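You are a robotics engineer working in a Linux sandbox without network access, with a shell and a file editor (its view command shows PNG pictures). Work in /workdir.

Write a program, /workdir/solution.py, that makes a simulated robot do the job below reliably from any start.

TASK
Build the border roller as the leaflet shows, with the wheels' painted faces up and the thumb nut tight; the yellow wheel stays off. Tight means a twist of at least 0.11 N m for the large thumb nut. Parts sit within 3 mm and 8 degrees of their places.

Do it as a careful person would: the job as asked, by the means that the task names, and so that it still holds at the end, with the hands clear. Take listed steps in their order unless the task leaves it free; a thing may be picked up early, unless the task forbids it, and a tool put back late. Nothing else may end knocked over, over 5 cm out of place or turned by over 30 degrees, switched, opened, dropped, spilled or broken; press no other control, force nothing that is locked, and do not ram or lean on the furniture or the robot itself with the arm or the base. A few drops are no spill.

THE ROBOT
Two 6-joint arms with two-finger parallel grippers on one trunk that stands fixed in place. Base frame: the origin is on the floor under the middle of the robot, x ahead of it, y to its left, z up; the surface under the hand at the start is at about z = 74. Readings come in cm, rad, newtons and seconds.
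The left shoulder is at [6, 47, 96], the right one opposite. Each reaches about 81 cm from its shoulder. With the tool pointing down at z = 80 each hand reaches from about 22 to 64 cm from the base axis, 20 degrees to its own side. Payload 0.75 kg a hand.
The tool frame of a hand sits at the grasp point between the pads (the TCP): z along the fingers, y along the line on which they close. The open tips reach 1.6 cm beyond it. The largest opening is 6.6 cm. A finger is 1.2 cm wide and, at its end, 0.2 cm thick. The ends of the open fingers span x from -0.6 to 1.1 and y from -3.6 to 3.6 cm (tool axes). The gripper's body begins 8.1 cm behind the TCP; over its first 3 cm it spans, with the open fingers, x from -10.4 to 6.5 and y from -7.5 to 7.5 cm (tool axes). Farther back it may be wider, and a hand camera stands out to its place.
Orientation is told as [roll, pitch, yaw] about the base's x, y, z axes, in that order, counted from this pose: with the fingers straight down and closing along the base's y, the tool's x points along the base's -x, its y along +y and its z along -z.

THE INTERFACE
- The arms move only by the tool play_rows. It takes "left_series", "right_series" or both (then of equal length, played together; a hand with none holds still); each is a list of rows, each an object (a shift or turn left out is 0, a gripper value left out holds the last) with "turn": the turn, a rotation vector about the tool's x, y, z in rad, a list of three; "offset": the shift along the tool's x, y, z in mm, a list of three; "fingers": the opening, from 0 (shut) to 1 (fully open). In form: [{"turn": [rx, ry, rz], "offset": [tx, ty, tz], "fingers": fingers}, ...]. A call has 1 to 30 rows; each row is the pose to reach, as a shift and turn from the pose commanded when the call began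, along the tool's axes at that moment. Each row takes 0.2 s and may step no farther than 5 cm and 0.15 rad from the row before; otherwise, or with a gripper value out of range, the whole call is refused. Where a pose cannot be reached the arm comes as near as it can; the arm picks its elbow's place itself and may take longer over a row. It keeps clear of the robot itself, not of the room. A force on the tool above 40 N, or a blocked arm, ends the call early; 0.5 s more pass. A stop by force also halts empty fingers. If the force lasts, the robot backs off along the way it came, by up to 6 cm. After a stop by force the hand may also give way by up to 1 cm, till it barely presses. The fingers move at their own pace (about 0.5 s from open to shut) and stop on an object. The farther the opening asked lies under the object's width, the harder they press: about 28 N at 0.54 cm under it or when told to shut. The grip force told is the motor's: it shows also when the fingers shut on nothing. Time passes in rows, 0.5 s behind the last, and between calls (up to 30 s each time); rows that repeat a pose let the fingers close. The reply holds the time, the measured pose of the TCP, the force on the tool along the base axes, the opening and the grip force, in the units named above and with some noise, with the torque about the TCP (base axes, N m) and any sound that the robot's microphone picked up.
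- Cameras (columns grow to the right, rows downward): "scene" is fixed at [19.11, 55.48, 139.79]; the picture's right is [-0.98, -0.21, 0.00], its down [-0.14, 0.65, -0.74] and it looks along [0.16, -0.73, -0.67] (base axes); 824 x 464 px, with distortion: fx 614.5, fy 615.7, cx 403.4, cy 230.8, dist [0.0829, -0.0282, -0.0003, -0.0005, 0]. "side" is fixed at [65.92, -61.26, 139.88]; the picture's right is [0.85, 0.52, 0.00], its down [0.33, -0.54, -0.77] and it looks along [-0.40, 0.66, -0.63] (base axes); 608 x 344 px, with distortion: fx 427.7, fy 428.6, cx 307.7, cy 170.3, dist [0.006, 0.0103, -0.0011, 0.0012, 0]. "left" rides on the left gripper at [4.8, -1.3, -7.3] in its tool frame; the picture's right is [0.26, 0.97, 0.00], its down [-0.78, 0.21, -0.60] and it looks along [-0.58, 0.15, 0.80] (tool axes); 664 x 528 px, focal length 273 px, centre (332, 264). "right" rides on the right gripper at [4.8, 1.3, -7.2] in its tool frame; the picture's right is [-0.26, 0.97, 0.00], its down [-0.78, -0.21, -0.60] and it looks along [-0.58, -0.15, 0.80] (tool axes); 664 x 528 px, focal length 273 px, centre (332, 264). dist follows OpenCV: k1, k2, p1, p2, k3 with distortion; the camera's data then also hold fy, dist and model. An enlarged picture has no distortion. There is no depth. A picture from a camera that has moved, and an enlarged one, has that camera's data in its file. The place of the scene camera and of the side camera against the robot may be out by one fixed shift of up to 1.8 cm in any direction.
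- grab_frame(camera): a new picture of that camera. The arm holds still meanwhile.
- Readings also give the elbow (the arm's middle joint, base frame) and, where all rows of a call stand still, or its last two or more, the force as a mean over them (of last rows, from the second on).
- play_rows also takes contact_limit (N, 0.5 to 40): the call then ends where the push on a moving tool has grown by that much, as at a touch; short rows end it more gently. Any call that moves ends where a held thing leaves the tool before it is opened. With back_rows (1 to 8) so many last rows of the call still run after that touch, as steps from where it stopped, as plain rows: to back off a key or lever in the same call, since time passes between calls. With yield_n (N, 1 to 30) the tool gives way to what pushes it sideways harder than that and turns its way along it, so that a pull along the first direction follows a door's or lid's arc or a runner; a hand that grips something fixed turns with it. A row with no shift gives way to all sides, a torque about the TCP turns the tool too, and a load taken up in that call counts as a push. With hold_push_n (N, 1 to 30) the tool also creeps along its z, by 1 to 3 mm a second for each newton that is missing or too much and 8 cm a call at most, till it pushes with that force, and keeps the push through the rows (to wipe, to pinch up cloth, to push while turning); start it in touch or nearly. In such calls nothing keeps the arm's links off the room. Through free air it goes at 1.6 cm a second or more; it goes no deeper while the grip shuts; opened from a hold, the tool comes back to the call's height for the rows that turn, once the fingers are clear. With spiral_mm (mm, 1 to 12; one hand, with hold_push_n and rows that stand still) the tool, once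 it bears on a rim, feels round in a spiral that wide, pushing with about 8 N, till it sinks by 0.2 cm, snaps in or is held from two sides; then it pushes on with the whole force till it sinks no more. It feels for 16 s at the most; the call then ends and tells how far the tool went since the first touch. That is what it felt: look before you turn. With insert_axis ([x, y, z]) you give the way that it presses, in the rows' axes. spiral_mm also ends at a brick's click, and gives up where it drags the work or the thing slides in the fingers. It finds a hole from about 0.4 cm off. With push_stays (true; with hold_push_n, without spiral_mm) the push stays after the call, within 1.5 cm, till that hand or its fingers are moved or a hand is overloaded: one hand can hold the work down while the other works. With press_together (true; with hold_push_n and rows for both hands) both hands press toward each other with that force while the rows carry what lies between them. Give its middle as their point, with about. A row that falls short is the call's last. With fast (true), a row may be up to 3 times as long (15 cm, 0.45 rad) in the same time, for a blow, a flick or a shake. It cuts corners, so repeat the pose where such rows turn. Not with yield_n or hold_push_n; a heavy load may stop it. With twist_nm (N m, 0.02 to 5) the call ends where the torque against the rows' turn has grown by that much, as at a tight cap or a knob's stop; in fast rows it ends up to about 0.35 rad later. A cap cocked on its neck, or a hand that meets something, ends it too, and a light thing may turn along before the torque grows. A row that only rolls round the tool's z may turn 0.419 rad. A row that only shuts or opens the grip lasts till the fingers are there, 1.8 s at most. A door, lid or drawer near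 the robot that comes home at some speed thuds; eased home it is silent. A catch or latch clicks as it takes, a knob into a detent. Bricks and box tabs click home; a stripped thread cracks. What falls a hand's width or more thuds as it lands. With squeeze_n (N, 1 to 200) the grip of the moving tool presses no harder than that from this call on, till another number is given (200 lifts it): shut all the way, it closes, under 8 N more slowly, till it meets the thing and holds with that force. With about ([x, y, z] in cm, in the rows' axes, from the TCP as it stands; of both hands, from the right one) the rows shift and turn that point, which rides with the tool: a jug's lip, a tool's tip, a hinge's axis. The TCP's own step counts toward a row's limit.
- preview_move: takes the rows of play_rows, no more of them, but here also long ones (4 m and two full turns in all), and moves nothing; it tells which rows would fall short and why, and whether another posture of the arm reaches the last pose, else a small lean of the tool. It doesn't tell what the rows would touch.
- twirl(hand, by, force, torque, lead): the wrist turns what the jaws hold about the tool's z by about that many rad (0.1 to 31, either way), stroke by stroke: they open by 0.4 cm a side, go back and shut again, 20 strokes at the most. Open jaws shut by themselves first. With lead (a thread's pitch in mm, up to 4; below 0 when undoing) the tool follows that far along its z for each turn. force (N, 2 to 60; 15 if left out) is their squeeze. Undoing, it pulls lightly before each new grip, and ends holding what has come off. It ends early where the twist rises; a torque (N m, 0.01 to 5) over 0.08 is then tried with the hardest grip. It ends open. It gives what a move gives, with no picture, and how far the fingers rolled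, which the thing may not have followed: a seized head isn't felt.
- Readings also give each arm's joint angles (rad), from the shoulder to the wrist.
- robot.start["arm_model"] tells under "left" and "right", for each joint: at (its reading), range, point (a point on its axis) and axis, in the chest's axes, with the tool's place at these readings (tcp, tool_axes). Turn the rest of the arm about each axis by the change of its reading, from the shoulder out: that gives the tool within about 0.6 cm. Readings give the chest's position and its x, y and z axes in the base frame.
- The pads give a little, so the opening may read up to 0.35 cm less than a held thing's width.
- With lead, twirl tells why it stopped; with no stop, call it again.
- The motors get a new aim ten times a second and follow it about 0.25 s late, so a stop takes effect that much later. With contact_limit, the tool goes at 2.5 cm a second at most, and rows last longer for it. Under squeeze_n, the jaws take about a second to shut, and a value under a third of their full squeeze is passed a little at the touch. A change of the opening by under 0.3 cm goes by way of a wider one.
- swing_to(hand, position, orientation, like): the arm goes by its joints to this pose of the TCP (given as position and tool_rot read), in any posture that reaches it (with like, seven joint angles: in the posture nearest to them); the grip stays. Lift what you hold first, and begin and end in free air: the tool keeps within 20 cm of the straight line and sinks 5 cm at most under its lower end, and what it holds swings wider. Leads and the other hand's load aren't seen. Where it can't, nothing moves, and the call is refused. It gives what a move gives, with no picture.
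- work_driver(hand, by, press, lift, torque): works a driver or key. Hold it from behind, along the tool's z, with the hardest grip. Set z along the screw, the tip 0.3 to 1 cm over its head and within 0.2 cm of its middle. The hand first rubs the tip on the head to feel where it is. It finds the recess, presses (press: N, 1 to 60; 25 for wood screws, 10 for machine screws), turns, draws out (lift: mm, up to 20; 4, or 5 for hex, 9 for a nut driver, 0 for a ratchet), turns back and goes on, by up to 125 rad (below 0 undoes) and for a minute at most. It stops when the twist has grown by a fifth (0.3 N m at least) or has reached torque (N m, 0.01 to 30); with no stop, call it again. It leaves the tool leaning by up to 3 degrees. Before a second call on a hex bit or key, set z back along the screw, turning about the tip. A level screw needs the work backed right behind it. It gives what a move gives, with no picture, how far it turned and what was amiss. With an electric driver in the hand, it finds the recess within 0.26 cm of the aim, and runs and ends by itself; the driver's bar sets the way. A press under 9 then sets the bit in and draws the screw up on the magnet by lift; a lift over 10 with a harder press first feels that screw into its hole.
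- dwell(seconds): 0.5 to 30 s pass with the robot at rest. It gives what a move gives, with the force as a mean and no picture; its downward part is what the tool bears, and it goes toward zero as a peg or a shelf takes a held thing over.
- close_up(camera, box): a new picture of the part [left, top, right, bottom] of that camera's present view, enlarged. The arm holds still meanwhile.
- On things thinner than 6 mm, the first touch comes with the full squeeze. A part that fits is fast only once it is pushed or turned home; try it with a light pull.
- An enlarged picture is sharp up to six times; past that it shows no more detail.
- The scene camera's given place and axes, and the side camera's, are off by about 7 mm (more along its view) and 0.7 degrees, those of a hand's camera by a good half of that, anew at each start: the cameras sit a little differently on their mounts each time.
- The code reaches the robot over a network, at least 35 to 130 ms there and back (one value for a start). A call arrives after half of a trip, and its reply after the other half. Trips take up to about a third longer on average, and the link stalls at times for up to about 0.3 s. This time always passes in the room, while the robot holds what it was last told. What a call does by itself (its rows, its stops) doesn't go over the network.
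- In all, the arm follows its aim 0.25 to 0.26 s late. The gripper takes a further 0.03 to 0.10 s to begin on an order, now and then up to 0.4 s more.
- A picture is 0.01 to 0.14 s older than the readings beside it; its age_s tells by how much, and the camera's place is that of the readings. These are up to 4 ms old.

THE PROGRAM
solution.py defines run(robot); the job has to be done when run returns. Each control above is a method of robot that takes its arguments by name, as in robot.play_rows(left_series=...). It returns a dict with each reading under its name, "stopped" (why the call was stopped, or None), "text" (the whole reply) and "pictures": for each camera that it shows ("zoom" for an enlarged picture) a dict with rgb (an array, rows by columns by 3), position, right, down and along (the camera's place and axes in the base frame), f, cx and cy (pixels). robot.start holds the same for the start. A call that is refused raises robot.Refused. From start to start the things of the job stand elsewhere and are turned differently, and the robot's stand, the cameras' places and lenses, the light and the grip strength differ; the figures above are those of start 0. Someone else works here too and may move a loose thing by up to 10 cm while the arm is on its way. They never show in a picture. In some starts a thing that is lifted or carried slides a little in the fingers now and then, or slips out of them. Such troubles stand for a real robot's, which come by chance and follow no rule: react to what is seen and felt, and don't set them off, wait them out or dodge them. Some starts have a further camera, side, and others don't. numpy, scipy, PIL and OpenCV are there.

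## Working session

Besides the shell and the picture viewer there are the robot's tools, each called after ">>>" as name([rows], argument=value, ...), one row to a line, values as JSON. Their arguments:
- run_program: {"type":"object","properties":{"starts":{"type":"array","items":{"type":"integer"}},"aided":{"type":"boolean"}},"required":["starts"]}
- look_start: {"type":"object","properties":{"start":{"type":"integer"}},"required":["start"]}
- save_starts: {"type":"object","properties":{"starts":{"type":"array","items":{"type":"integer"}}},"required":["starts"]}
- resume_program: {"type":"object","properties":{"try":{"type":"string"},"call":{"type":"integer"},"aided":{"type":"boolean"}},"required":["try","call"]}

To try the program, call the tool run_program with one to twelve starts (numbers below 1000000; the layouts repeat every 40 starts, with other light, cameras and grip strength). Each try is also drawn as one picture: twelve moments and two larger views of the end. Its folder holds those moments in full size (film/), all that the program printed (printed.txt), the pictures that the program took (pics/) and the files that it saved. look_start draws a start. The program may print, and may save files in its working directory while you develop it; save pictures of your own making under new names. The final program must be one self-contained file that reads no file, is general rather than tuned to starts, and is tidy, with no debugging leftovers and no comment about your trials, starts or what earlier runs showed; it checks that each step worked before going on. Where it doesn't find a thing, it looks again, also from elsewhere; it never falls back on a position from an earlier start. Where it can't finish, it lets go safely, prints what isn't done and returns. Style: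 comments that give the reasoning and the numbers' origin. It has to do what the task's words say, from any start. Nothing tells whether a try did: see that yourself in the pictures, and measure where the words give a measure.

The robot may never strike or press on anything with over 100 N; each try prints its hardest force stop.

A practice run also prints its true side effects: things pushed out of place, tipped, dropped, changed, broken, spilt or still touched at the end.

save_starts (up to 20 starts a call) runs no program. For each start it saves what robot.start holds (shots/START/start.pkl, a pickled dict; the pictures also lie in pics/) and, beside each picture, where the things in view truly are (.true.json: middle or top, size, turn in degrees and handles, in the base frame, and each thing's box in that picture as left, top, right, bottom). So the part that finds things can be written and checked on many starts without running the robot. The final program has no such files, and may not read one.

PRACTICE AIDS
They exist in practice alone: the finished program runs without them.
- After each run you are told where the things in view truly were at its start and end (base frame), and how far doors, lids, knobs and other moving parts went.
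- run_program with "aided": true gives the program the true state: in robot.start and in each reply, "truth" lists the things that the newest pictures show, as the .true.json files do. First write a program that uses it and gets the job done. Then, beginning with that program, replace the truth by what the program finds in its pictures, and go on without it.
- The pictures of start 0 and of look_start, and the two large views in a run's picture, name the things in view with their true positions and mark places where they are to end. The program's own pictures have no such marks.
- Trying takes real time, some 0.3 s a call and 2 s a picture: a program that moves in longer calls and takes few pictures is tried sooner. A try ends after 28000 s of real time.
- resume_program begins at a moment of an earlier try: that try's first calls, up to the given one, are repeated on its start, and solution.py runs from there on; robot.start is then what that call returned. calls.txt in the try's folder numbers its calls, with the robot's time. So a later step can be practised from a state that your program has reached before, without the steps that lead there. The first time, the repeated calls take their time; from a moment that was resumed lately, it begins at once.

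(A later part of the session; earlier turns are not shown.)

>>> run_program(starts=[395,396,440,421,409,411,413,417,435,404,426,438])

```text
start 395: the program ran to its end; ended at 615 s after 419 calls; force stops 0; side effects: none; picture: runs/056_start395/film.png
truly, at the start (base frame, cm): roller handle middle [58.8, 3.8, 79.1], turned 80.0 degrees; black spacer middle [37.0, -23.9, 74.4], turned -72.0 degrees; blue wave wheel middle [33.0, 3.6, 74.8], turned -156.0 degrees; black spacer middle [36.4, -13.9, 74.4], turned 64.0 degrees; green tree wheel middle [52.6, -28.1, 74.8], turned 166.0 degrees; black spacer middle [42.5, -26.2, 74.4], turned 64.0 degrees; red hill wheel middle [50.0, 1.4, 74.8], turned 146.0 degrees; large thumb nut middle [37.9, -30.8, 74.7], turned -105.0 degrees; blue globe segment middle [32.4, -40.3, 79.9], turned -90.0 degrees; red globe segment middle [40.6, -40.3, 79.9], turned -90.0 degrees; yellow road wheel middle [55.7, -17.0, 74.8], turned -129.0 degrees; model hut middle [48.8, 37.8, 75.3], turned 180.0 degrees; green globe segment middle [48.8, -40.3, 79.9], turned -90.0 degrees; drying board middle [44.7, -40.0, 74.9], turned -90.0 degrees; lighthouse tower middle [50.8, 43.4, 76.2], turned -175.0 degrees; purple globe segment middle [57.0, -40.3, 79.9], turned -90.0 degrees
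truly, at the end (base frame, cm): roller handle middle [36.0, -7.8, 79.1], turned -41.0 degrees; black spacer middle [30.0, -2.6, 76.2], turned -74.0 degrees; blue wave wheel middle [30.0, -2.6, 77.4], turned -53.0 degrees; black spacer middle [30.0, -2.6, 81.0], turned 51.0 degrees; green tree wheel middle [30.0, -2.6, 79.8], turned 106.0 degrees; black spacer middle [30.0, -2.6, 78.6], turned 79.0 degrees; red hill wheel middle [30.0, -2.6, 82.2], turned -153.0 degrees; large thumb nut middle [30.0, -2.6, 83.8], turned -174.0 degrees; blue globe segment middle [32.4, -40.3, 79.9], turned -90.0 degrees; red globe segment middle [40.6, -40.3, 79.9], turned -90.0 degrees; green globe segment middle [48.8, -40.3, 79.9], turned -90.0 degrees; drying board middle [44.7, -40.0, 74.9], turned -90.0 degrees; south cap middle [34.7, -53.0, 79.3], turned -90.0 degrees; long sand layer middle [44.0, 47.4, 74.5], turned -90.0 degrees; globe pillar middle [48.2, -50.5, 84.0], turned -180.0 degrees; lighthouse tower middle [50.8, 43.4, 76.2], turned -175.0 degrees
The roller is built and its nut is tight.

start 396: the program ran to its end; ended at 1006 s after 590 calls; force stops 0; side effects: none; picture: runs/056_start396/film.png
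truly, at the start (base frame, cm): roller handle middle [31.1, -1.1, 79.1], turned -126.0 degrees; black spacer middle [19.7, -9.9, 74.4], turned -159.0 degrees; blue wave wheel middle [46.3, 2.3, 74.8], turned -11.0 degrees; black spacer middle [18.8, 15.1, 74.4], turned -141.0 degrees; green tree wheel middle [43.6, -16.5, 74.8], turned 20.0 degrees; black spacer middle [36.6, -18.2, 74.4], turned -44.0 degrees; red hill wheel middle [48.6, 15.8, 74.8], turned 159.0 degrees; large thumb nut middle [20.5, -21.5, 74.7], turned -48.0 degrees; yellow road wheel middle [45.7, -7.0, 74.8], turned -129.0 degrees; red globe segment middle [30.6, -30.3, 79.9], turned -90.0 degrees; blue globe segment middle [22.4, -30.3, 79.9], turned -90.0 degrees; green globe segment middle [38.8, -30.3, 79.9], turned -90.0 degrees; drying board middle [34.7, -30.0, 74.9], turned -90.0 degrees; purple globe segment middle [47.0, -30.3, 79.9], turned -90.0 degrees; leaflet middle [68.6, -4.3, 87.3], turned -96.0 degrees; model hut middle [38.8, 47.8, 75.3], turned 180.0 degrees
truly, at the end (base frame, cm): roller handle middle [27.6, -5.7, 79.1], turned -81.0 degrees; black spacer middle [26.3, 2.1, 78.6], turned -157.0 degrees; blue wave wheel middle [26.3, 2.1, 77.4], turned -103.0 degrees; green tree wheel middle [26.3, 2.1, 79.8], turned -41.0 degrees; black spacer middle [26.3, 2.1, 76.2], turned -46.0 degrees; red hill wheel middle [26.3, 2.2, 82.2], turned -30.0 degrees; large thumb nut middle [26.3, 2.1, 83.8], turned 157.0 degrees; red globe segment middle [30.6, -30.3, 79.9], turned -90.0 degrees; blue globe segment middle [22.4, -30.3, 79.9], turned -90.0 degrees; green globe segment middle [38.8, -30.3, 79.9], turned -90.0 degrees; globe pillar middle [38.2, -40.5, 84.0],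 turned -180.0 degrees; drying board middle [34.7, -30.0, 74.9], turned -90.0 degrees; south cap middle [24.7, -43.0, 79.3], turned -90.0 degrees; purple globe segment middle [47.0, -30.3, 79.9], turned -90.0 degrees; model hut middle [38.8, 47.8, 75.3], turned 180.0 degrees; weighted globe foot middle [34.7, -55.0, 75.7], turned -90.0 degrees
Looking again: the spacer part is not where or as it was.
Looking again: the left arm did not arrive (stopped in row 22 (left hand): the held thing left the tool; the commanded pose is now the measured one).
Looking again: the right arm did not arrive (stopped in row 7 (right hand): the held thing left the tool; the commanded pose is now the measured one).
The roller is built and its nut is tight.

start 440: the program ran to its end; ended at 673 s after 426 calls; force stops 0; side effects: none; picture: runs/056_start440/film.png
truly, at the start (base frame, cm): roller handle middle [30.0, -5.8, 79.1], turned -156.0 degrees; black spacer middle [45.2, -4.9, 74.4], turned -81.0 degrees; blue wave wheel middle [46.7, 6.9, 74.8], turned -94.0 degrees; black spacer middle [39.8, -27.9, 74.4], turned 20.0 degrees; green tree wheel middle [30.0, -19.4, 74.8], turned 174.0 degrees; black spacer middle [27.6, -25.6, 74.4], turned 26.0 degrees; red hill wheel middle [35.7, 10.4, 74.8], turned -150.0 degrees; large thumb nut middle [20.5, 6.7, 74.7], turned 47.0 degrees; green globe segment middle [38.8, -35.3, 79.9], turned -90.0 degrees; red globe segment middle [30.6, -35.3, 79.9], turned -90.0 degrees; purple globe segment middle [47.0, -35.3, 79.9], turned -90.0 degrees; yellow road wheel middle [45.7, -12.0, 74.8], turned -129.0 degrees; blue globe segment middle [22.4, -35.3, 79.9], turned -90.0 degrees; drying board middle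 [34.7, -35.0, 74.9], turned -90.0 degrees; leaflet middle [66.4, -2.6, 87.3], turned -91.0 degrees; globe pillar middle [38.2, -45.5, 84.0], turned 180.0 degrees
truly, at the end (base frame, cm): roller handle middle [31.9, -8.3, 79.1], turned -37.0 degrees; black spacer middle [25.5, -3.5, 78.6], turned -22.0 degrees; blue wave wheel middle [25.5, -3.5, 77.4], turned 113.0 degrees; black spacer middle [25.6, -3.5, 81.0], turned -41.0 degrees; green tree wheel middle [25.6, -3.5, 79.8], turned -172.0 degrees; black spacer middle [25.6, -3.5, 76.2], turned -52.0 degrees; red hill wheel middle [25.6, -3.5, 82.2], turned -92.0 degrees; large thumb nut middle [25.6, -3.5, 83.8], turned -136.0 degrees; blue globe segment middle [22.4, -35.3, 79.9], turned -90.0 degrees; red globe segment middle [30.6, -35.3, 79.9], turned -90.0 degrees; green globe segment middle [38.8, -35.3, 79.9], turned -90.0 degrees; drying board middle [34.7, -35.0, 74.9], turned -90.0 degrees; globe pillar middle [38.2, -45.5, 84.0], turned 180.0 degrees; purple globe segment middle [47.0, -35.3, 79.9], turned -90.0 degrees; south cap middle [24.7, -48.0, 79.3], turned -90.0 degrees; model hut middle [38.8, 42.8, 75.3], turned 180.0 degrees
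The roller is built and its nut is tight.

start 421: the program ran to its end; ended at 727 s after 472 calls; force stops 0; side effects: none; picture: runs/056_start421/film.png
truly, at the start (base frame, cm): roller handle middle [38.0, 2.3, 79.1], turned -170.0 degrees; black spacer middle [50.7, -16.9, 74.4], turned -17.0 degrees; blue wave wheel middle [53.9, 24.6, 74.8], turned 102.0 degrees; black spacer middle [41.6, -5.2, 74.4], turned -47.0 degrees; green tree wheel middle [57.7, 7.5, 74.8], turned 172.0 degrees; black spacer middle [40.7, -9.3, 74.4], turned 89.0 degrees; red hill wheel middle [32.8, 13.4, 74.8], turned -6.0 degrees; large thumb nut middle [40.4, 19.0, 74.7], turned -129.0 degrees; blue globe segment middle [32.4, -25.3, 79.9], turned -90.0 degrees; red globe segment middle [40.6, -25.3, 79.9], turned -90.0 degrees; green globe segment middle [48.8, -25.3, 79.9], turned -90.0 degrees; drying board middle [44.7, -25.0, 74.9], turned -90.0 degrees; yellow road wheel middle [55.7, -2.0, 74.8], turned -129.0 degrees; purple globe segment middle [57.0, -25.3, 79.9], turned -90.0 degrees
truly, at the end (base frame, cm): roller handle middle [34.9, 5.1, 79.1], turned 41.0 degrees; black spacer middle [28.9, -0.1, 81.0], turned -128.0 degrees; blue wave wheel middle [28.9, -0.2, 77.4], turned 134.0 degrees; black spacer middle [28.9, -0.1, 78.6], turned -110.0 degrees; green tree wheel middle [28.9, -0.1, 79.8], turned -159.0 degrees; black spacer middle [28.9, -0.1, 76.2], turned 44.0 degrees; red hill wheel middle [28.9, -0.1, 82.2], turned 9.0 degrees; large thumb nut middle [28.9, -0.1, 83.8], turned -84.0 degrees; blue globe segment middle [32.4, -25.3, 79.9], turned -90.0 degrees; red globe segment middle [40.6, -25.3, 79.9], turned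 -90.0 degrees; south cap middle [34.7, -38.0, 79.3], turned -90.0 degrees; green globe segment middle [48.8, -25.3, 79.9], turned -90.0 degrees; globe pillar middle [48.2, -35.5, 84.0], turned 180.0 degrees; drying board middle [44.7, -25.0, 74.9], turned -90.0 degrees; weighted globe foot middle [44.7, -50.0, 75.7], turned -90.0 degrees; purple globe segment middle [57.0, -25.3, 79.9], turned -90.0 degrees
The roller is built and its nut is tight.

start 409: the program ran to its end; ended at 657 s after 423 calls; force stops 0; side effects: none; picture: runs/056_start409/film.png
truly, at the start (base frame, cm): roller handle middle [49.2, 12.1, 79.1], turned 178.0 degrees; black spacer middle [35.4, 14.7, 74.4], turned 26.0 degrees; blue wave wheel middle [45.5, 20.2, 74.8], turned 68.0 degrees; black spacer middle [36.2, 35.5, 74.4], turned 174.0 degrees; green tree wheel middle [53.6, -11.2, 74.8], turned 166.0 degrees; black spacer middle [61.8, 19.6, 74.4], turned 36.0 degrees; red hill wheel middle [59.6, 27.5, 74.8], turned -44.0 degrees; large thumb nut middle [34.9, 21.9, 74.7], turned -29.0 degrees; blue globe segment middle [37.4, -20.3, 79.9], turned -90.0 degrees; red globe segment middle [45.6, -20.3, 79.9], turned -90.0 degrees; green globe segment middle [53.8, -20.3, 79.9], turned -90.0 degrees; drying board middle [49.7, -20.0, 74.9], turned -90.0 degrees; south cap middle [39.7, -33.0, 79.3], turned -90.0 degrees; globe pillar middle [53.2, -30.5, 84.0], turned -180.0 degrees; purple globe segment middle [62.0, -20.3, 79.9], turned -90.0 degrees; yellow road wheel middle [60.7, 3.0, 74.8], turned -129.0 degrees
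truly, at the end (base frame, cm): roller handle middle [37.7, 6.3, 79.1], turned 62.0 degrees; black spacer middle [33.9, -0.7, 78.6], turned 91.0 degrees; blue wave wheel middle [33.9, -0.7, 77.4], turned 129.0 degrees; black spacer middle [33.9, -0.7, 76.2], turned -139.0 degrees; green tree wheel middle [33.9, -0.7, 79.8], turned -28.0 degrees; black spacer middle [33.9, -0.7, 81.0], turned 84.0 degrees; red hill wheel middle [33.9, -0.7, 82.2], turned 1.0 degrees; large thumb nut middle [33.9, -0.7, 83.8], turned 46.0 degrees; blue globe segment middle [37.4, -20.3, 79.9], turned -90.0 degrees; south cap middle [39.7, -33.0, 79.3], turned -90.0 degrees; red globe segment middle [45.6, -20.3, 79.9], turned -90.0 degrees; globe pillar middle [53.2, -30.5, 84.0], turned -180.0 degrees; green globe segment middle [53.8, -20.3, 79.9], turned -90.0 degrees; drying board middle [49.7, -20.0, 74.9], turned -90.0 degrees; weighted globe foot middle [49.7, -45.0, 75.7], turned -90.0 degrees
The roller is built and its nut is tight.

start 411: the program ran to its end; ended at 659 s after 436 calls; force stops 0; side effects: none; picture: runs/056_start411/film.png
truly, at the start (base frame, cm): roller handle middle [45.4, 7.9, 79.1], turned -179.0 degrees; black spacer middle [45.6, 17.9, 74.4], turned 51.0 degrees; blue wave wheel middle [52.4, 26.6, 74.8], turned 4.0 degrees; black spacer middle [35.8, 14.4, 74.4], turned -63.0 degrees; green tree wheel middle [52.3, -3.2, 74.8], turned 176.0 degrees; black spacer middle [49.1, 13.5, 74.4], turned 149.0 degrees; red hill wheel middle [38.3, 30.7, 74.8], turned -6.0 degrees; large thumb nut middle [58.9, 10.8, 74.7], turned -38.0 degrees; blue globe segment middle [37.4, -20.3, 79.9], turned -90.0 degrees; red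 globe segment middle [45.6, -20.3, 79.9], turned -90.0 degrees; green globe segment middle [53.8, -20.3, 79.9], turned -90.0 degrees; drying board middle [49.7, -20.0, 74.9], turned -90.0 degrees; yellow road wheel middle [60.7, 3.0, 74.8], turned -129.0 degrees; purple globe segment middle [62.0, -20.3, 79.9], turned -90.0 degrees; south cap middle [39.7, -33.0, 79.3], turned -90.0 degrees; globe pillar middle [53.2, -30.5, 84.0], turned 180.0 degrees
truly, at the end (base frame, cm): roller handle middle [37.3, 6.5, 79.1], turned 64.0 degrees; black spacer middle [33.9, -0.7, 76.2], turned 114.0 degrees; blue wave wheel middle [33.9, -0.7, 77.4], turned 67.0 degrees; black spacer middle [33.9, -0.8, 78.6], turned 27.0 degrees; green tree wheel middle [33.9, -0.7, 79.8], turned 131.0 degrees; black spacer middle [33.9, -0.8, 81.0], turned -152.0 degrees; red hill wheel middle [33.9, -0.8, 82.2], turned 52.0 degrees; large thumb nut middle [33.9, -0.7, 83.8], turned 4.0 degrees; blue globe segment middle [37.4, -20.3, 79.9], turned -90.0 degrees; south cap middle [39.7, -33.0, 79.3], turned -90.0 degrees; red globe segment middle [45.6, -20.3, 79.9], turned -90.0 degrees; globe pillar middle [53.2, -30.5, 84.0], turned 180.0 degrees; green globe segment middle [53.8, -20.3, 79.9], turned -90.0 degrees; drying board middle [49.7, -20.0, 74.9], turned -90.0 degrees; weighted globe foot middle [49.7, -45.0, 75.7], turned -90.0 degrees
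The roller is built and its nut is tight.

start 413: the program ran to its end; ended at 624 s after 427 calls; force stops 0; side effects: none; picture: runs/056_start413/film.png
truly, at the start (base frame, cm): roller handle middle [34.0, 2.8, 79.1], turned -10.0 degrees; black spacer middle [45.6, 12.8, 74.4], turned 86.0 degrees; blue wave wheel middle [55.6, 20.0, 74.8], turned 88.0 degrees; black spacer middle [33.7, 15.3, 74.4], turned -63.0 degrees; green tree wheel middle [28.5, -9.5, 74.8], turned -134.0 degrees; black spacer middle [34.8, -20.9, 74.4], turned 2.0 degrees; red hill wheel middle [48.8, 2.5, 74.8], turned 107.0 degrees; large thumb nut middle [29.3, 21.2, 74.7], turned -20.0 degrees; blue globe segment middle [27.4, -30.3, 79.9], turned -90.0 degrees; red globe segment middle [35.6, -30.3, 79.9], turned -90.0 degrees; green globe segment middle [43.8, -30.3, 79.9], turned -90.0 degrees; yellow road wheel middle [50.7, -7.0, 74.8], turned -129.0 degrees; drying board middle [39.7, -30.0, 74.9], turned -90.0 degrees; purple globe segment middle [52.0, -30.3, 79.9], turned -90.0 degrees; model hut middle [43.8, 47.8, 75.3], turned 180.0 degrees
truly, at the end (base frame, cm): roller handle middle [32.3, -3.3, 79.1], turned -41.0 degrees; black spacer middle [26.3, 2.0, 78.6], turned 69.0 degrees; blue wave wheel middle [26.4, 2.0, 77.4], turned -19.0 degrees; black spacer middle [26.3, 2.0, 76.2], turned -21.0 degrees; green tree wheel middle [26.3, 2.0, 79.8], turned -60.0 degrees; red hill wheel middle [26.3, 2.0, 82.2], turned 90.0 degrees; large thumb nut middle [26.3, 2.0, 83.8], turned -51.0 degrees; blue globe segment middle [27.4, -30.3, 79.9], turned -90.0 degrees; red globe segment middle [35.6, -30.3, 79.9], turned -90.0 degrees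; green globe segment middle [43.8, -30.3, 79.9], turned -90.0 degrees; south cap middle [29.7, -43.0, 79.3], turned -90.0 degrees; drying board middle [39.7, -30.0, 74.9], turned -90.0 degrees; globe pillar middle [43.2, -40.5, 84.0], turned 180.0 degrees; purple globe segment middle [52.0, -30.3, 79.9], turned -90.0 degrees; model hut middle [43.8, 47.8, 75.3], turned 180.0 degrees; weighted globe foot middle [39.7, -55.0, 75.7], turned -90.0 degrees
The roller is built and its nut is tight.

start 417: the program ran to its end; ended at 646 s after 420 calls; force stops 0; side effects: none; picture: runs/056_start417/film.png
truly, at the start (base frame, cm): roller handle middle [31.4, 5.0, 79.1], turned -159.0 degrees; black spacer middle [37.1, 13.6, 74.4], turned -69.0 degrees; blue wave wheel middle [36.7, 25.0, 74.8], turned -43.0 degrees; black spacer middle [22.9, 19.0, 74.4], turned 68.0 degrees; green tree wheel middle [48.0, -9.5, 74.8], turned -11.0 degrees; black spacer middle [28.2, 19.0, 74.4], turned 1.0 degrees; red hill wheel middle [49.8, 30.9, 74.8], turned 51.0 degrees; large thumb nut middle [30.3, -10.4, 74.7], turned -89.0 degrees; green globe segment middle [38.8, -20.3, 79.9], turned -90.0 degrees; red globe segment middle [30.6, -20.3, 79.9], turned -90.0 degrees; purple globe segment middle [47.0, -20.3, 79.9], turned -90.0 degrees; blue globe segment middle [22.4, -20.3, 79.9], turned -90.0 degrees; yellow road wheel middle [45.7, 3.0, 74.8], turned -129.0 degrees; drying board middle [34.7, -20.0, 74.9], turned -90.0 degrees; globe pillar middle [38.2, -30.5, 84.0], turned -180.0 degrees; model hut middle [38.8, 57.8, 75.3], turned 180.0 degrees
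truly, at the end (base frame, cm): roller handle middle [32.2, -0.8, 79.1], turned -42.0 degrees; black spacer middle [26.1, 4.4, 76.2], turned -23.0 degrees; blue wave wheel middle [26.1, 4.4, 77.4], turned -16.0 degrees; black spacer middle [26.1, 4.4, 81.0], turned 5.0 degrees; green tree wheel middle [26.2, 4.4, 79.8], turned -117.0 degrees; black spacer middle [26.1, 4.4, 78.6], turned -42.0 degrees; red hill wheel middle [26.2, 4.4, 82.2], turned 156.0 degrees; large thumb nut middle [26.2, 4.4, 83.8], turned 156.0 degrees; red globe segment middle [30.6, -20.3, 79.9], turned -90.0 degrees; blue globe segment middle [22.4, -20.3, 79.9], turned -90.0 degrees; south cap middle [24.7, -33.0, 79.3], turned -90.0 degrees; globe pillar middle [38.2, -30.5, 84.0], turned -180.0 degrees; green globe segment middle [38.8, -20.3, 79.9], turned -90.0 degrees; drying board middle [34.7, -20.0, 74.9], turned -90.0 degrees; purple globe segment middle [47.0, -20.3, 79.9], turned -90.0 degrees; weighted globe foot middle [34.7, -45.0, 75.7], turned -90.0 degrees
The roller is built and its nut is tight.

start 435: the program ran to its end; ended at 635 s after 428 calls; force stops 0; side effects: none; picture: runs/056_start435/film.png
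truly, at the start (base frame, cm): roller handle middle [58.8, 3.8, 79.1], turned 80.0 degrees; black spacer middle [37.0, -23.9, 74.4], turned -72.0 degrees; blue wave wheel middle [33.0, 3.6, 74.8], turned -156.0 degrees; black spacer middle [36.4, -13.9, 74.4], turned 64.0 degrees; green tree wheel middle [52.6, -28.1, 74.8], turned 166.0 degrees; black spacer middle [42.5, -26.2, 74.4], turned 64.0 degrees; red hill wheel middle [50.0, 1.4, 74.8], turned 146.0 degrees; large thumb nut middle [37.9, -30.8, 74.7], turned -105.0 degrees; blue globe segment middle [32.4, -40.3, 79.9], turned -90.0 degrees; red globe segment middle [40.6, -40.3, 79.9], turned -90.0 degrees; model hut middle [48.8, 37.8, 75.3], turned 180.0 degrees; yellow road wheel middle [55.7, -17.0, 74.8], turned -129.0 degrees; green globe segment middle [48.8, -40.3, 79.9], turned -90.0 degrees; drying board middle [44.7, -40.0, 74.9], turned -90.0 degrees; lighthouse tower middle [50.8, 43.4, 76.2], turned -175.0 degrees
truly, at the end (base frame, cm): roller handle middle [36.3, -7.5, 79.1], turned -45.0 degrees; black spacer middle [30.6, -1.9, 76.2], turned -74.0 degrees; blue wave wheel middle [30.6, -1.9, 77.4], turned -53.0 degrees; black spacer middle [30.6, -1.9, 81.0], turned 43.0 degrees; green tree wheel middle [30.6, -1.9, 79.8], turned 88.0 degrees; black spacer middle [30.6, -2.0, 78.6], turned 79.0 degrees; red hill wheel middle [30.6, -1.9, 82.2], turned -154.0 degrees; large thumb nut middle [30.6, -1.9, 83.8], turned 155.0 degrees; blue globe segment middle [32.4, -40.3, 79.9], turned -90.0 degrees; red globe segment middle [40.6, -40.3, 79.9], turned -90.0 degrees; green globe segment middle [48.8, -40.3, 79.9], turned -90.0 degrees; drying board middle [44.7, -40.0, 74.9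], turned -90.0 degrees; south cap middle [34.7, -53.0, 79.3], turned -90.0 degrees; long sand layer middle [44.0, 47.4, 74.5], turned -90.0 degrees; globe pillar middle [48.2, -50.5, 84.0], turned 180.0 degrees; purple globe segment middle [57.0, -40.3, 79.9], turned -90.0 degrees
The roller is built and its nut is tight.

start 404: the program ran to its end; ended at 650 s after 436 calls; force stops 0; side effects: none; picture: runs/056_start404/film.png
truly, at the start (base frame, cm): roller handle middle [40.5, -11.7, 79.1], turned -167.0 degrees; black spacer middle [33.1, 15.0, 74.4], turned -75.0 degrees; blue wave wheel middle [46.2, 11.4, 74.8], turned -49.0 degrees; black spacer middle [35.7, 4.6, 74.4], turned 93.0 degrees; green tree wheel middle [35.7, -27.4, 74.8], turned 41.0 degrees; black spacer middle [49.3, -21.2, 74.4], turned -173.0 degrees; red hill wheel middle [39.4, -0.7, 74.8], turned 0.0 degrees; large thumb nut middle [34.6, -19.2, 74.7], turned 150.0 degrees; red globe segment middle [40.6, -40.3, 79.9], turned -90.0 degrees; blue globe segment middle [32.4, -40.3, 79.9], turned -90.0 degrees; green globe segment middle [48.8, -40.3, 79.9], turned -90.0 degrees; drying board middle [44.7, -40.0, 74.9], turned -90.0 degrees; purple globe segment middle [57.0, -40.3, 79.9], turned -90.0 degrees; globe pillar middle [48.2, -50.5, 84.0], turned 180.0 degrees; yellow road wheel middle [55.7, -17.0, 74.8], turned -129.0 degrees; south cap middle [34.7, -53.0, 79.3], turned -90.0 degrees
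truly, at the end (base frame, cm): roller handle middle [29.2, -8.0, 79.1], turned -94.0 degrees; black spacer middle [29.6, -0.1, 78.6], turned -20.0 degrees; blue wave wheel middle [29.6, 0.0, 77.4], turned -6.0 degrees; black spacer middle [29.6, 0.0, 81.0], turned -132.0 degrees; green tree wheel middle [29.6, 0.0, 79.8], turned 41.0 degrees; black spacer middle [29.6, -0.1, 76.2], turned 155.0 degrees; red hill wheel middle [29.7, -0.1, 82.2], turned -120.0 degrees; large thumb nut middle [29.7, 0.0, 83.8], turned 106.0 degrees; blue globe segment middle [32.4, -40.3, 79.9], turned -90.0 degrees; red globe segment middle [40.6, -40.3, 79.9], turned -90.0 degrees; green globe segment middle [48.8, -40.3, 79.9], turned -90.0 degrees; drying board middle [44.7, -40.0, 74.9], turned -90.0 degrees; south cap middle [34.7, -53.0, 79.3], turned -90.0 degrees; model hut middle [48.8, 37.8, 75.3], turned 180.0 degrees; long sand layer middle [44.0, 47.4, 74.5], turned -90.0 degrees; lighthouse tower middle [50.8, 43.4, 76.2], turned -175.0 degrees
The roller is built and its nut is tight.

start 426: the program ran to its end; ended at 619 s after 425 calls; force stops 0; side effects: none; picture: runs/056_start426/film.png
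truly, at the start (base frame, cm): roller handle middle [37.5, 2.7, 79.1], turned -162.0 degrees; black spacer middle [53.2, -9.1, 74.4], turned -63.0 degrees; blue wave wheel middle [56.2, 12.6, 74.8], turned 143.0 degrees; black spacer middle [47.4, 19.8, 74.4], turned 50.0 degrees; green tree wheel middle [42.6, -9.8, 74.8], turned -174.0 degrees; black spacer middle [41.9, 26.2, 74.4], turned -161.0 degrees; red hill wheel middle [46.1, 13.5, 74.8], turned -73.0 degrees; large thumb nut middle [33.4, -10.4, 74.7], turned 175.0 degrees; blue globe segment middle [32.4, -25.3, 79.9], turned -90.0 degrees; red globe segment middle [40.6, -25.3, 79.9], turned -90.0 degrees; green globe segment middle [48.8, -25.3, 79.9], turned -90.0 degrees; drying board middle [44.7, -25.0, 74.9], turned -90.0 degrees; purple globe segment middle [57.0, -25.3, 79.9], turned -90.0 degrees; yellow road wheel middle [55.7, -2.0, 74.8], turned -129.0 degrees; globe pillar middle [48.2, -35.5, 84.0], turned 180.0 degrees; south cap middle [34.7, -38.0, 79.3], turned -90.0 degrees
truly, at the end (base frame, cm): roller handle middle [29.3, 9.2, 79.1], turned 91.0 degrees; black spacer middle [29.4, 1.2, 81.0], turned -112.0 degrees; blue wave wheel middle [29.4, 1.2, 77.4], turned 156.0 degrees; black spacer middle [29.4, 1.2, 78.6], turned 51.0 degrees; green tree wheel middle [29.4, 1.2, 79.8], turned 123.0 degrees; black spacer middle [29.4, 1.2, 76.2], turned -163.0 degrees; red hill wheel middle [29.4, 1.2, 82.2], turned -32.0 degrees; large thumb nut middle [29.4, 1.2, 83.8], turned 141.0 degrees; blue globe segment middle [32.4, -25.3, 79.9], turned -90.0 degrees; red globe segment middle [40.6, -25.3, 79.9], turned -90.0 degrees; south cap middle [34.7, -38.0, 79.3], turned -90.0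 degrees; green globe segment middle [48.8, -25.3, 79.9], turned -90.0 degrees; globe pillar middle [48.2, -35.5, 84.0], turned 180.0 degrees; drying board middle [44.7, -25.0, 74.9], turned -90.0 degrees; purple globe segment middle [57.0, -25.3, 79.9], turned -90.0 degrees; weighted globe foot middle [44.7, -50.0, 75.7], turned -90.0 degrees
The roller is built and its nut is tight.

start 438: the program ran to its end; ended at 781 s after 486 calls; force stops 0; side effects: none; picture: runs/056_start438/film.png
truly, at the start (base frame, cm): roller handle middle [41.2, 10.0, 79.1], turned -90.0 degrees; black spacer middle [33.7, -13.3, 74.4], turned 64.0 degrees; blue wave wheel middle [37.3, -5.2, 74.8], turned 124.0 degrees; black spacer middle [29.2, -18.5, 74.4], turned 64.0 degrees; green tree wheel middle [41.2, -20.0, 74.8], turned 125.0 degrees; black spacer middle [47.0, 7.3, 74.4], turned -162.0 degrees; red hill wheel middle [32.6, 15.6, 74.8], turned 162.0 degrees; large thumb nut middle [29.3, 3.9, 74.7], turned 65.0 degrees; blue globe segment middle [27.4, -30.3, 79.9], turned -90.0 degrees; red globe segment middle [35.6, -30.3, 79.9], turned -90.0 degrees; yellow road wheel middle [50.7, -7.0, 74.8], turned -129.0 degrees; green globe segment middle [43.8, -30.3, 79.9], turned -90.0 degrees; drying board middle [39.7, -30.0, 74.9], turned -90.0 degrees; purple globe segment middle [52.0, -30.3, 79.9], turned -90.0 degrees
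truly, at the end (base frame, cm): roller handle middle [25.4, -5.0, 79.1], turned -77.0 degrees; black spacer middle [23.6, 2.8, 76.2], turned 20.0 degrees; blue wave wheel middle [23.6, 2.8, 77.4], turned -105.0 degrees; black spacer middle [23.6, 2.8, 81.0], turned -25.0 degrees; green tree wheel middle [23.6, 2.8, 79.8], turned 34.0 degrees; black spacer middle [23.6, 2.8, 78.6], turned 116.0 degrees; red hill wheel middle [23.6, 2.8, 82.2], turned 176.0 degrees; large thumb nut middle [23.6, 2.8, 83.8], turned 167.0 degrees; blue globe segment middle [27.4, -30.3, 79.9], turned -90.0 degrees; red globe segment middle [35.6, -30.3, 79.9], turned -90.0 degrees; green globe segment middle [43.8, -30.3, 79.9], turned -90.0 degrees; south cap middle [29.7, -43.0, 79.3], turned -90.0 degrees; drying board middle [39.7, -30.0, 74.9], turned -90.0 degrees; globe pillar middle [43.2, -40.5, 84.0], turned 180.0 degrees; purple globe segment middle [52.0, -30.3, 79.9], turned -90.0 degrees; model hut middle [43.8, 47.8, 75.3], turned 180.0 degrees
Looking again: the spacer part is not where or as it was.
The roller is built and its nut is tight.
```

```bash
cd /workdir; cmp solution.py dev/sol_056_clean.py && echo same; cat dev/stacksheet.py; python3 dev/stacksheet.py 056; ls runs/056_start396 runs/056_start396/film; cat runs/056_start396/printed.txt; grep -n "left the tool" runs/056_start396/calls.txt | cut -c1-250
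```

```text
same
import sys,glob,re,json
import numpy as np
from PIL import Image, ImageDraw
run=sys.argv[1]
ds=sorted(glob.glob(f'runs/{run}_start*'))
S=96; cols=16
sheet=Image.new('RGB',(cols*S,len(ds)*S))
for r,d in enumerate(ds):
    ps=sorted(glob.glob(d+'/pics/*_zoom.png'),key=lambda p:int(re.search(r'/(\d+)_[a-z]+\.png',p).group(1)))
    info=[json.load(open(p[:-4]+'.json')) for p in ps]
    out=[]
    for p,j in zip(ps,info):
        z=j['position'][2]; al=j['along']
        # tool upright, camera ~11 cm over the axle's tip
        if 93.5<z<98 and abs(al[2]+0.8)<0.08: out.append((p,np.array(j['position'][:2])))
    ref=np.median([xy for _,xy in out],axis=0)
    out=[p for p,xy in out if np.linalg.norm(xy-ref)<3.0]
    for c,p in enumerate(out[-cols:]):
        im=Image.open(p).convert('RGB').resize((S,S))
        if c==0: ImageDraw.Draw(im).text((2,2),d.split('start')[1],fill=(255,255,0))
        sheet.paste(im,(c*S,r*S))
sheet.save('dev/stacksheet.png')
runs/056_start396:
calls.txt
film
film.png
pics
printed.txt
solution.py

runs/056_start396/film:
00_0s.png
01_27s.png
02_85s.png
03_110s.png
04_180s.png
05_227s.png
06_322s.png
07_408s.png
08_561s.png
09_693s.png
10_931s.png
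11_1006s.png
Looking again: the spacer part is not where or as it was.
Looking again: the left arm did not arrive (stopped in row 22 (left hand): the held thing left the tool; the commanded pose is now the measured one).
Looking again: the right arm did not arrive (stopped in row 7 (right hand): the held thing left the tool; the commanded pose is now the measured one).
The roller is built and its nut is tight.
```

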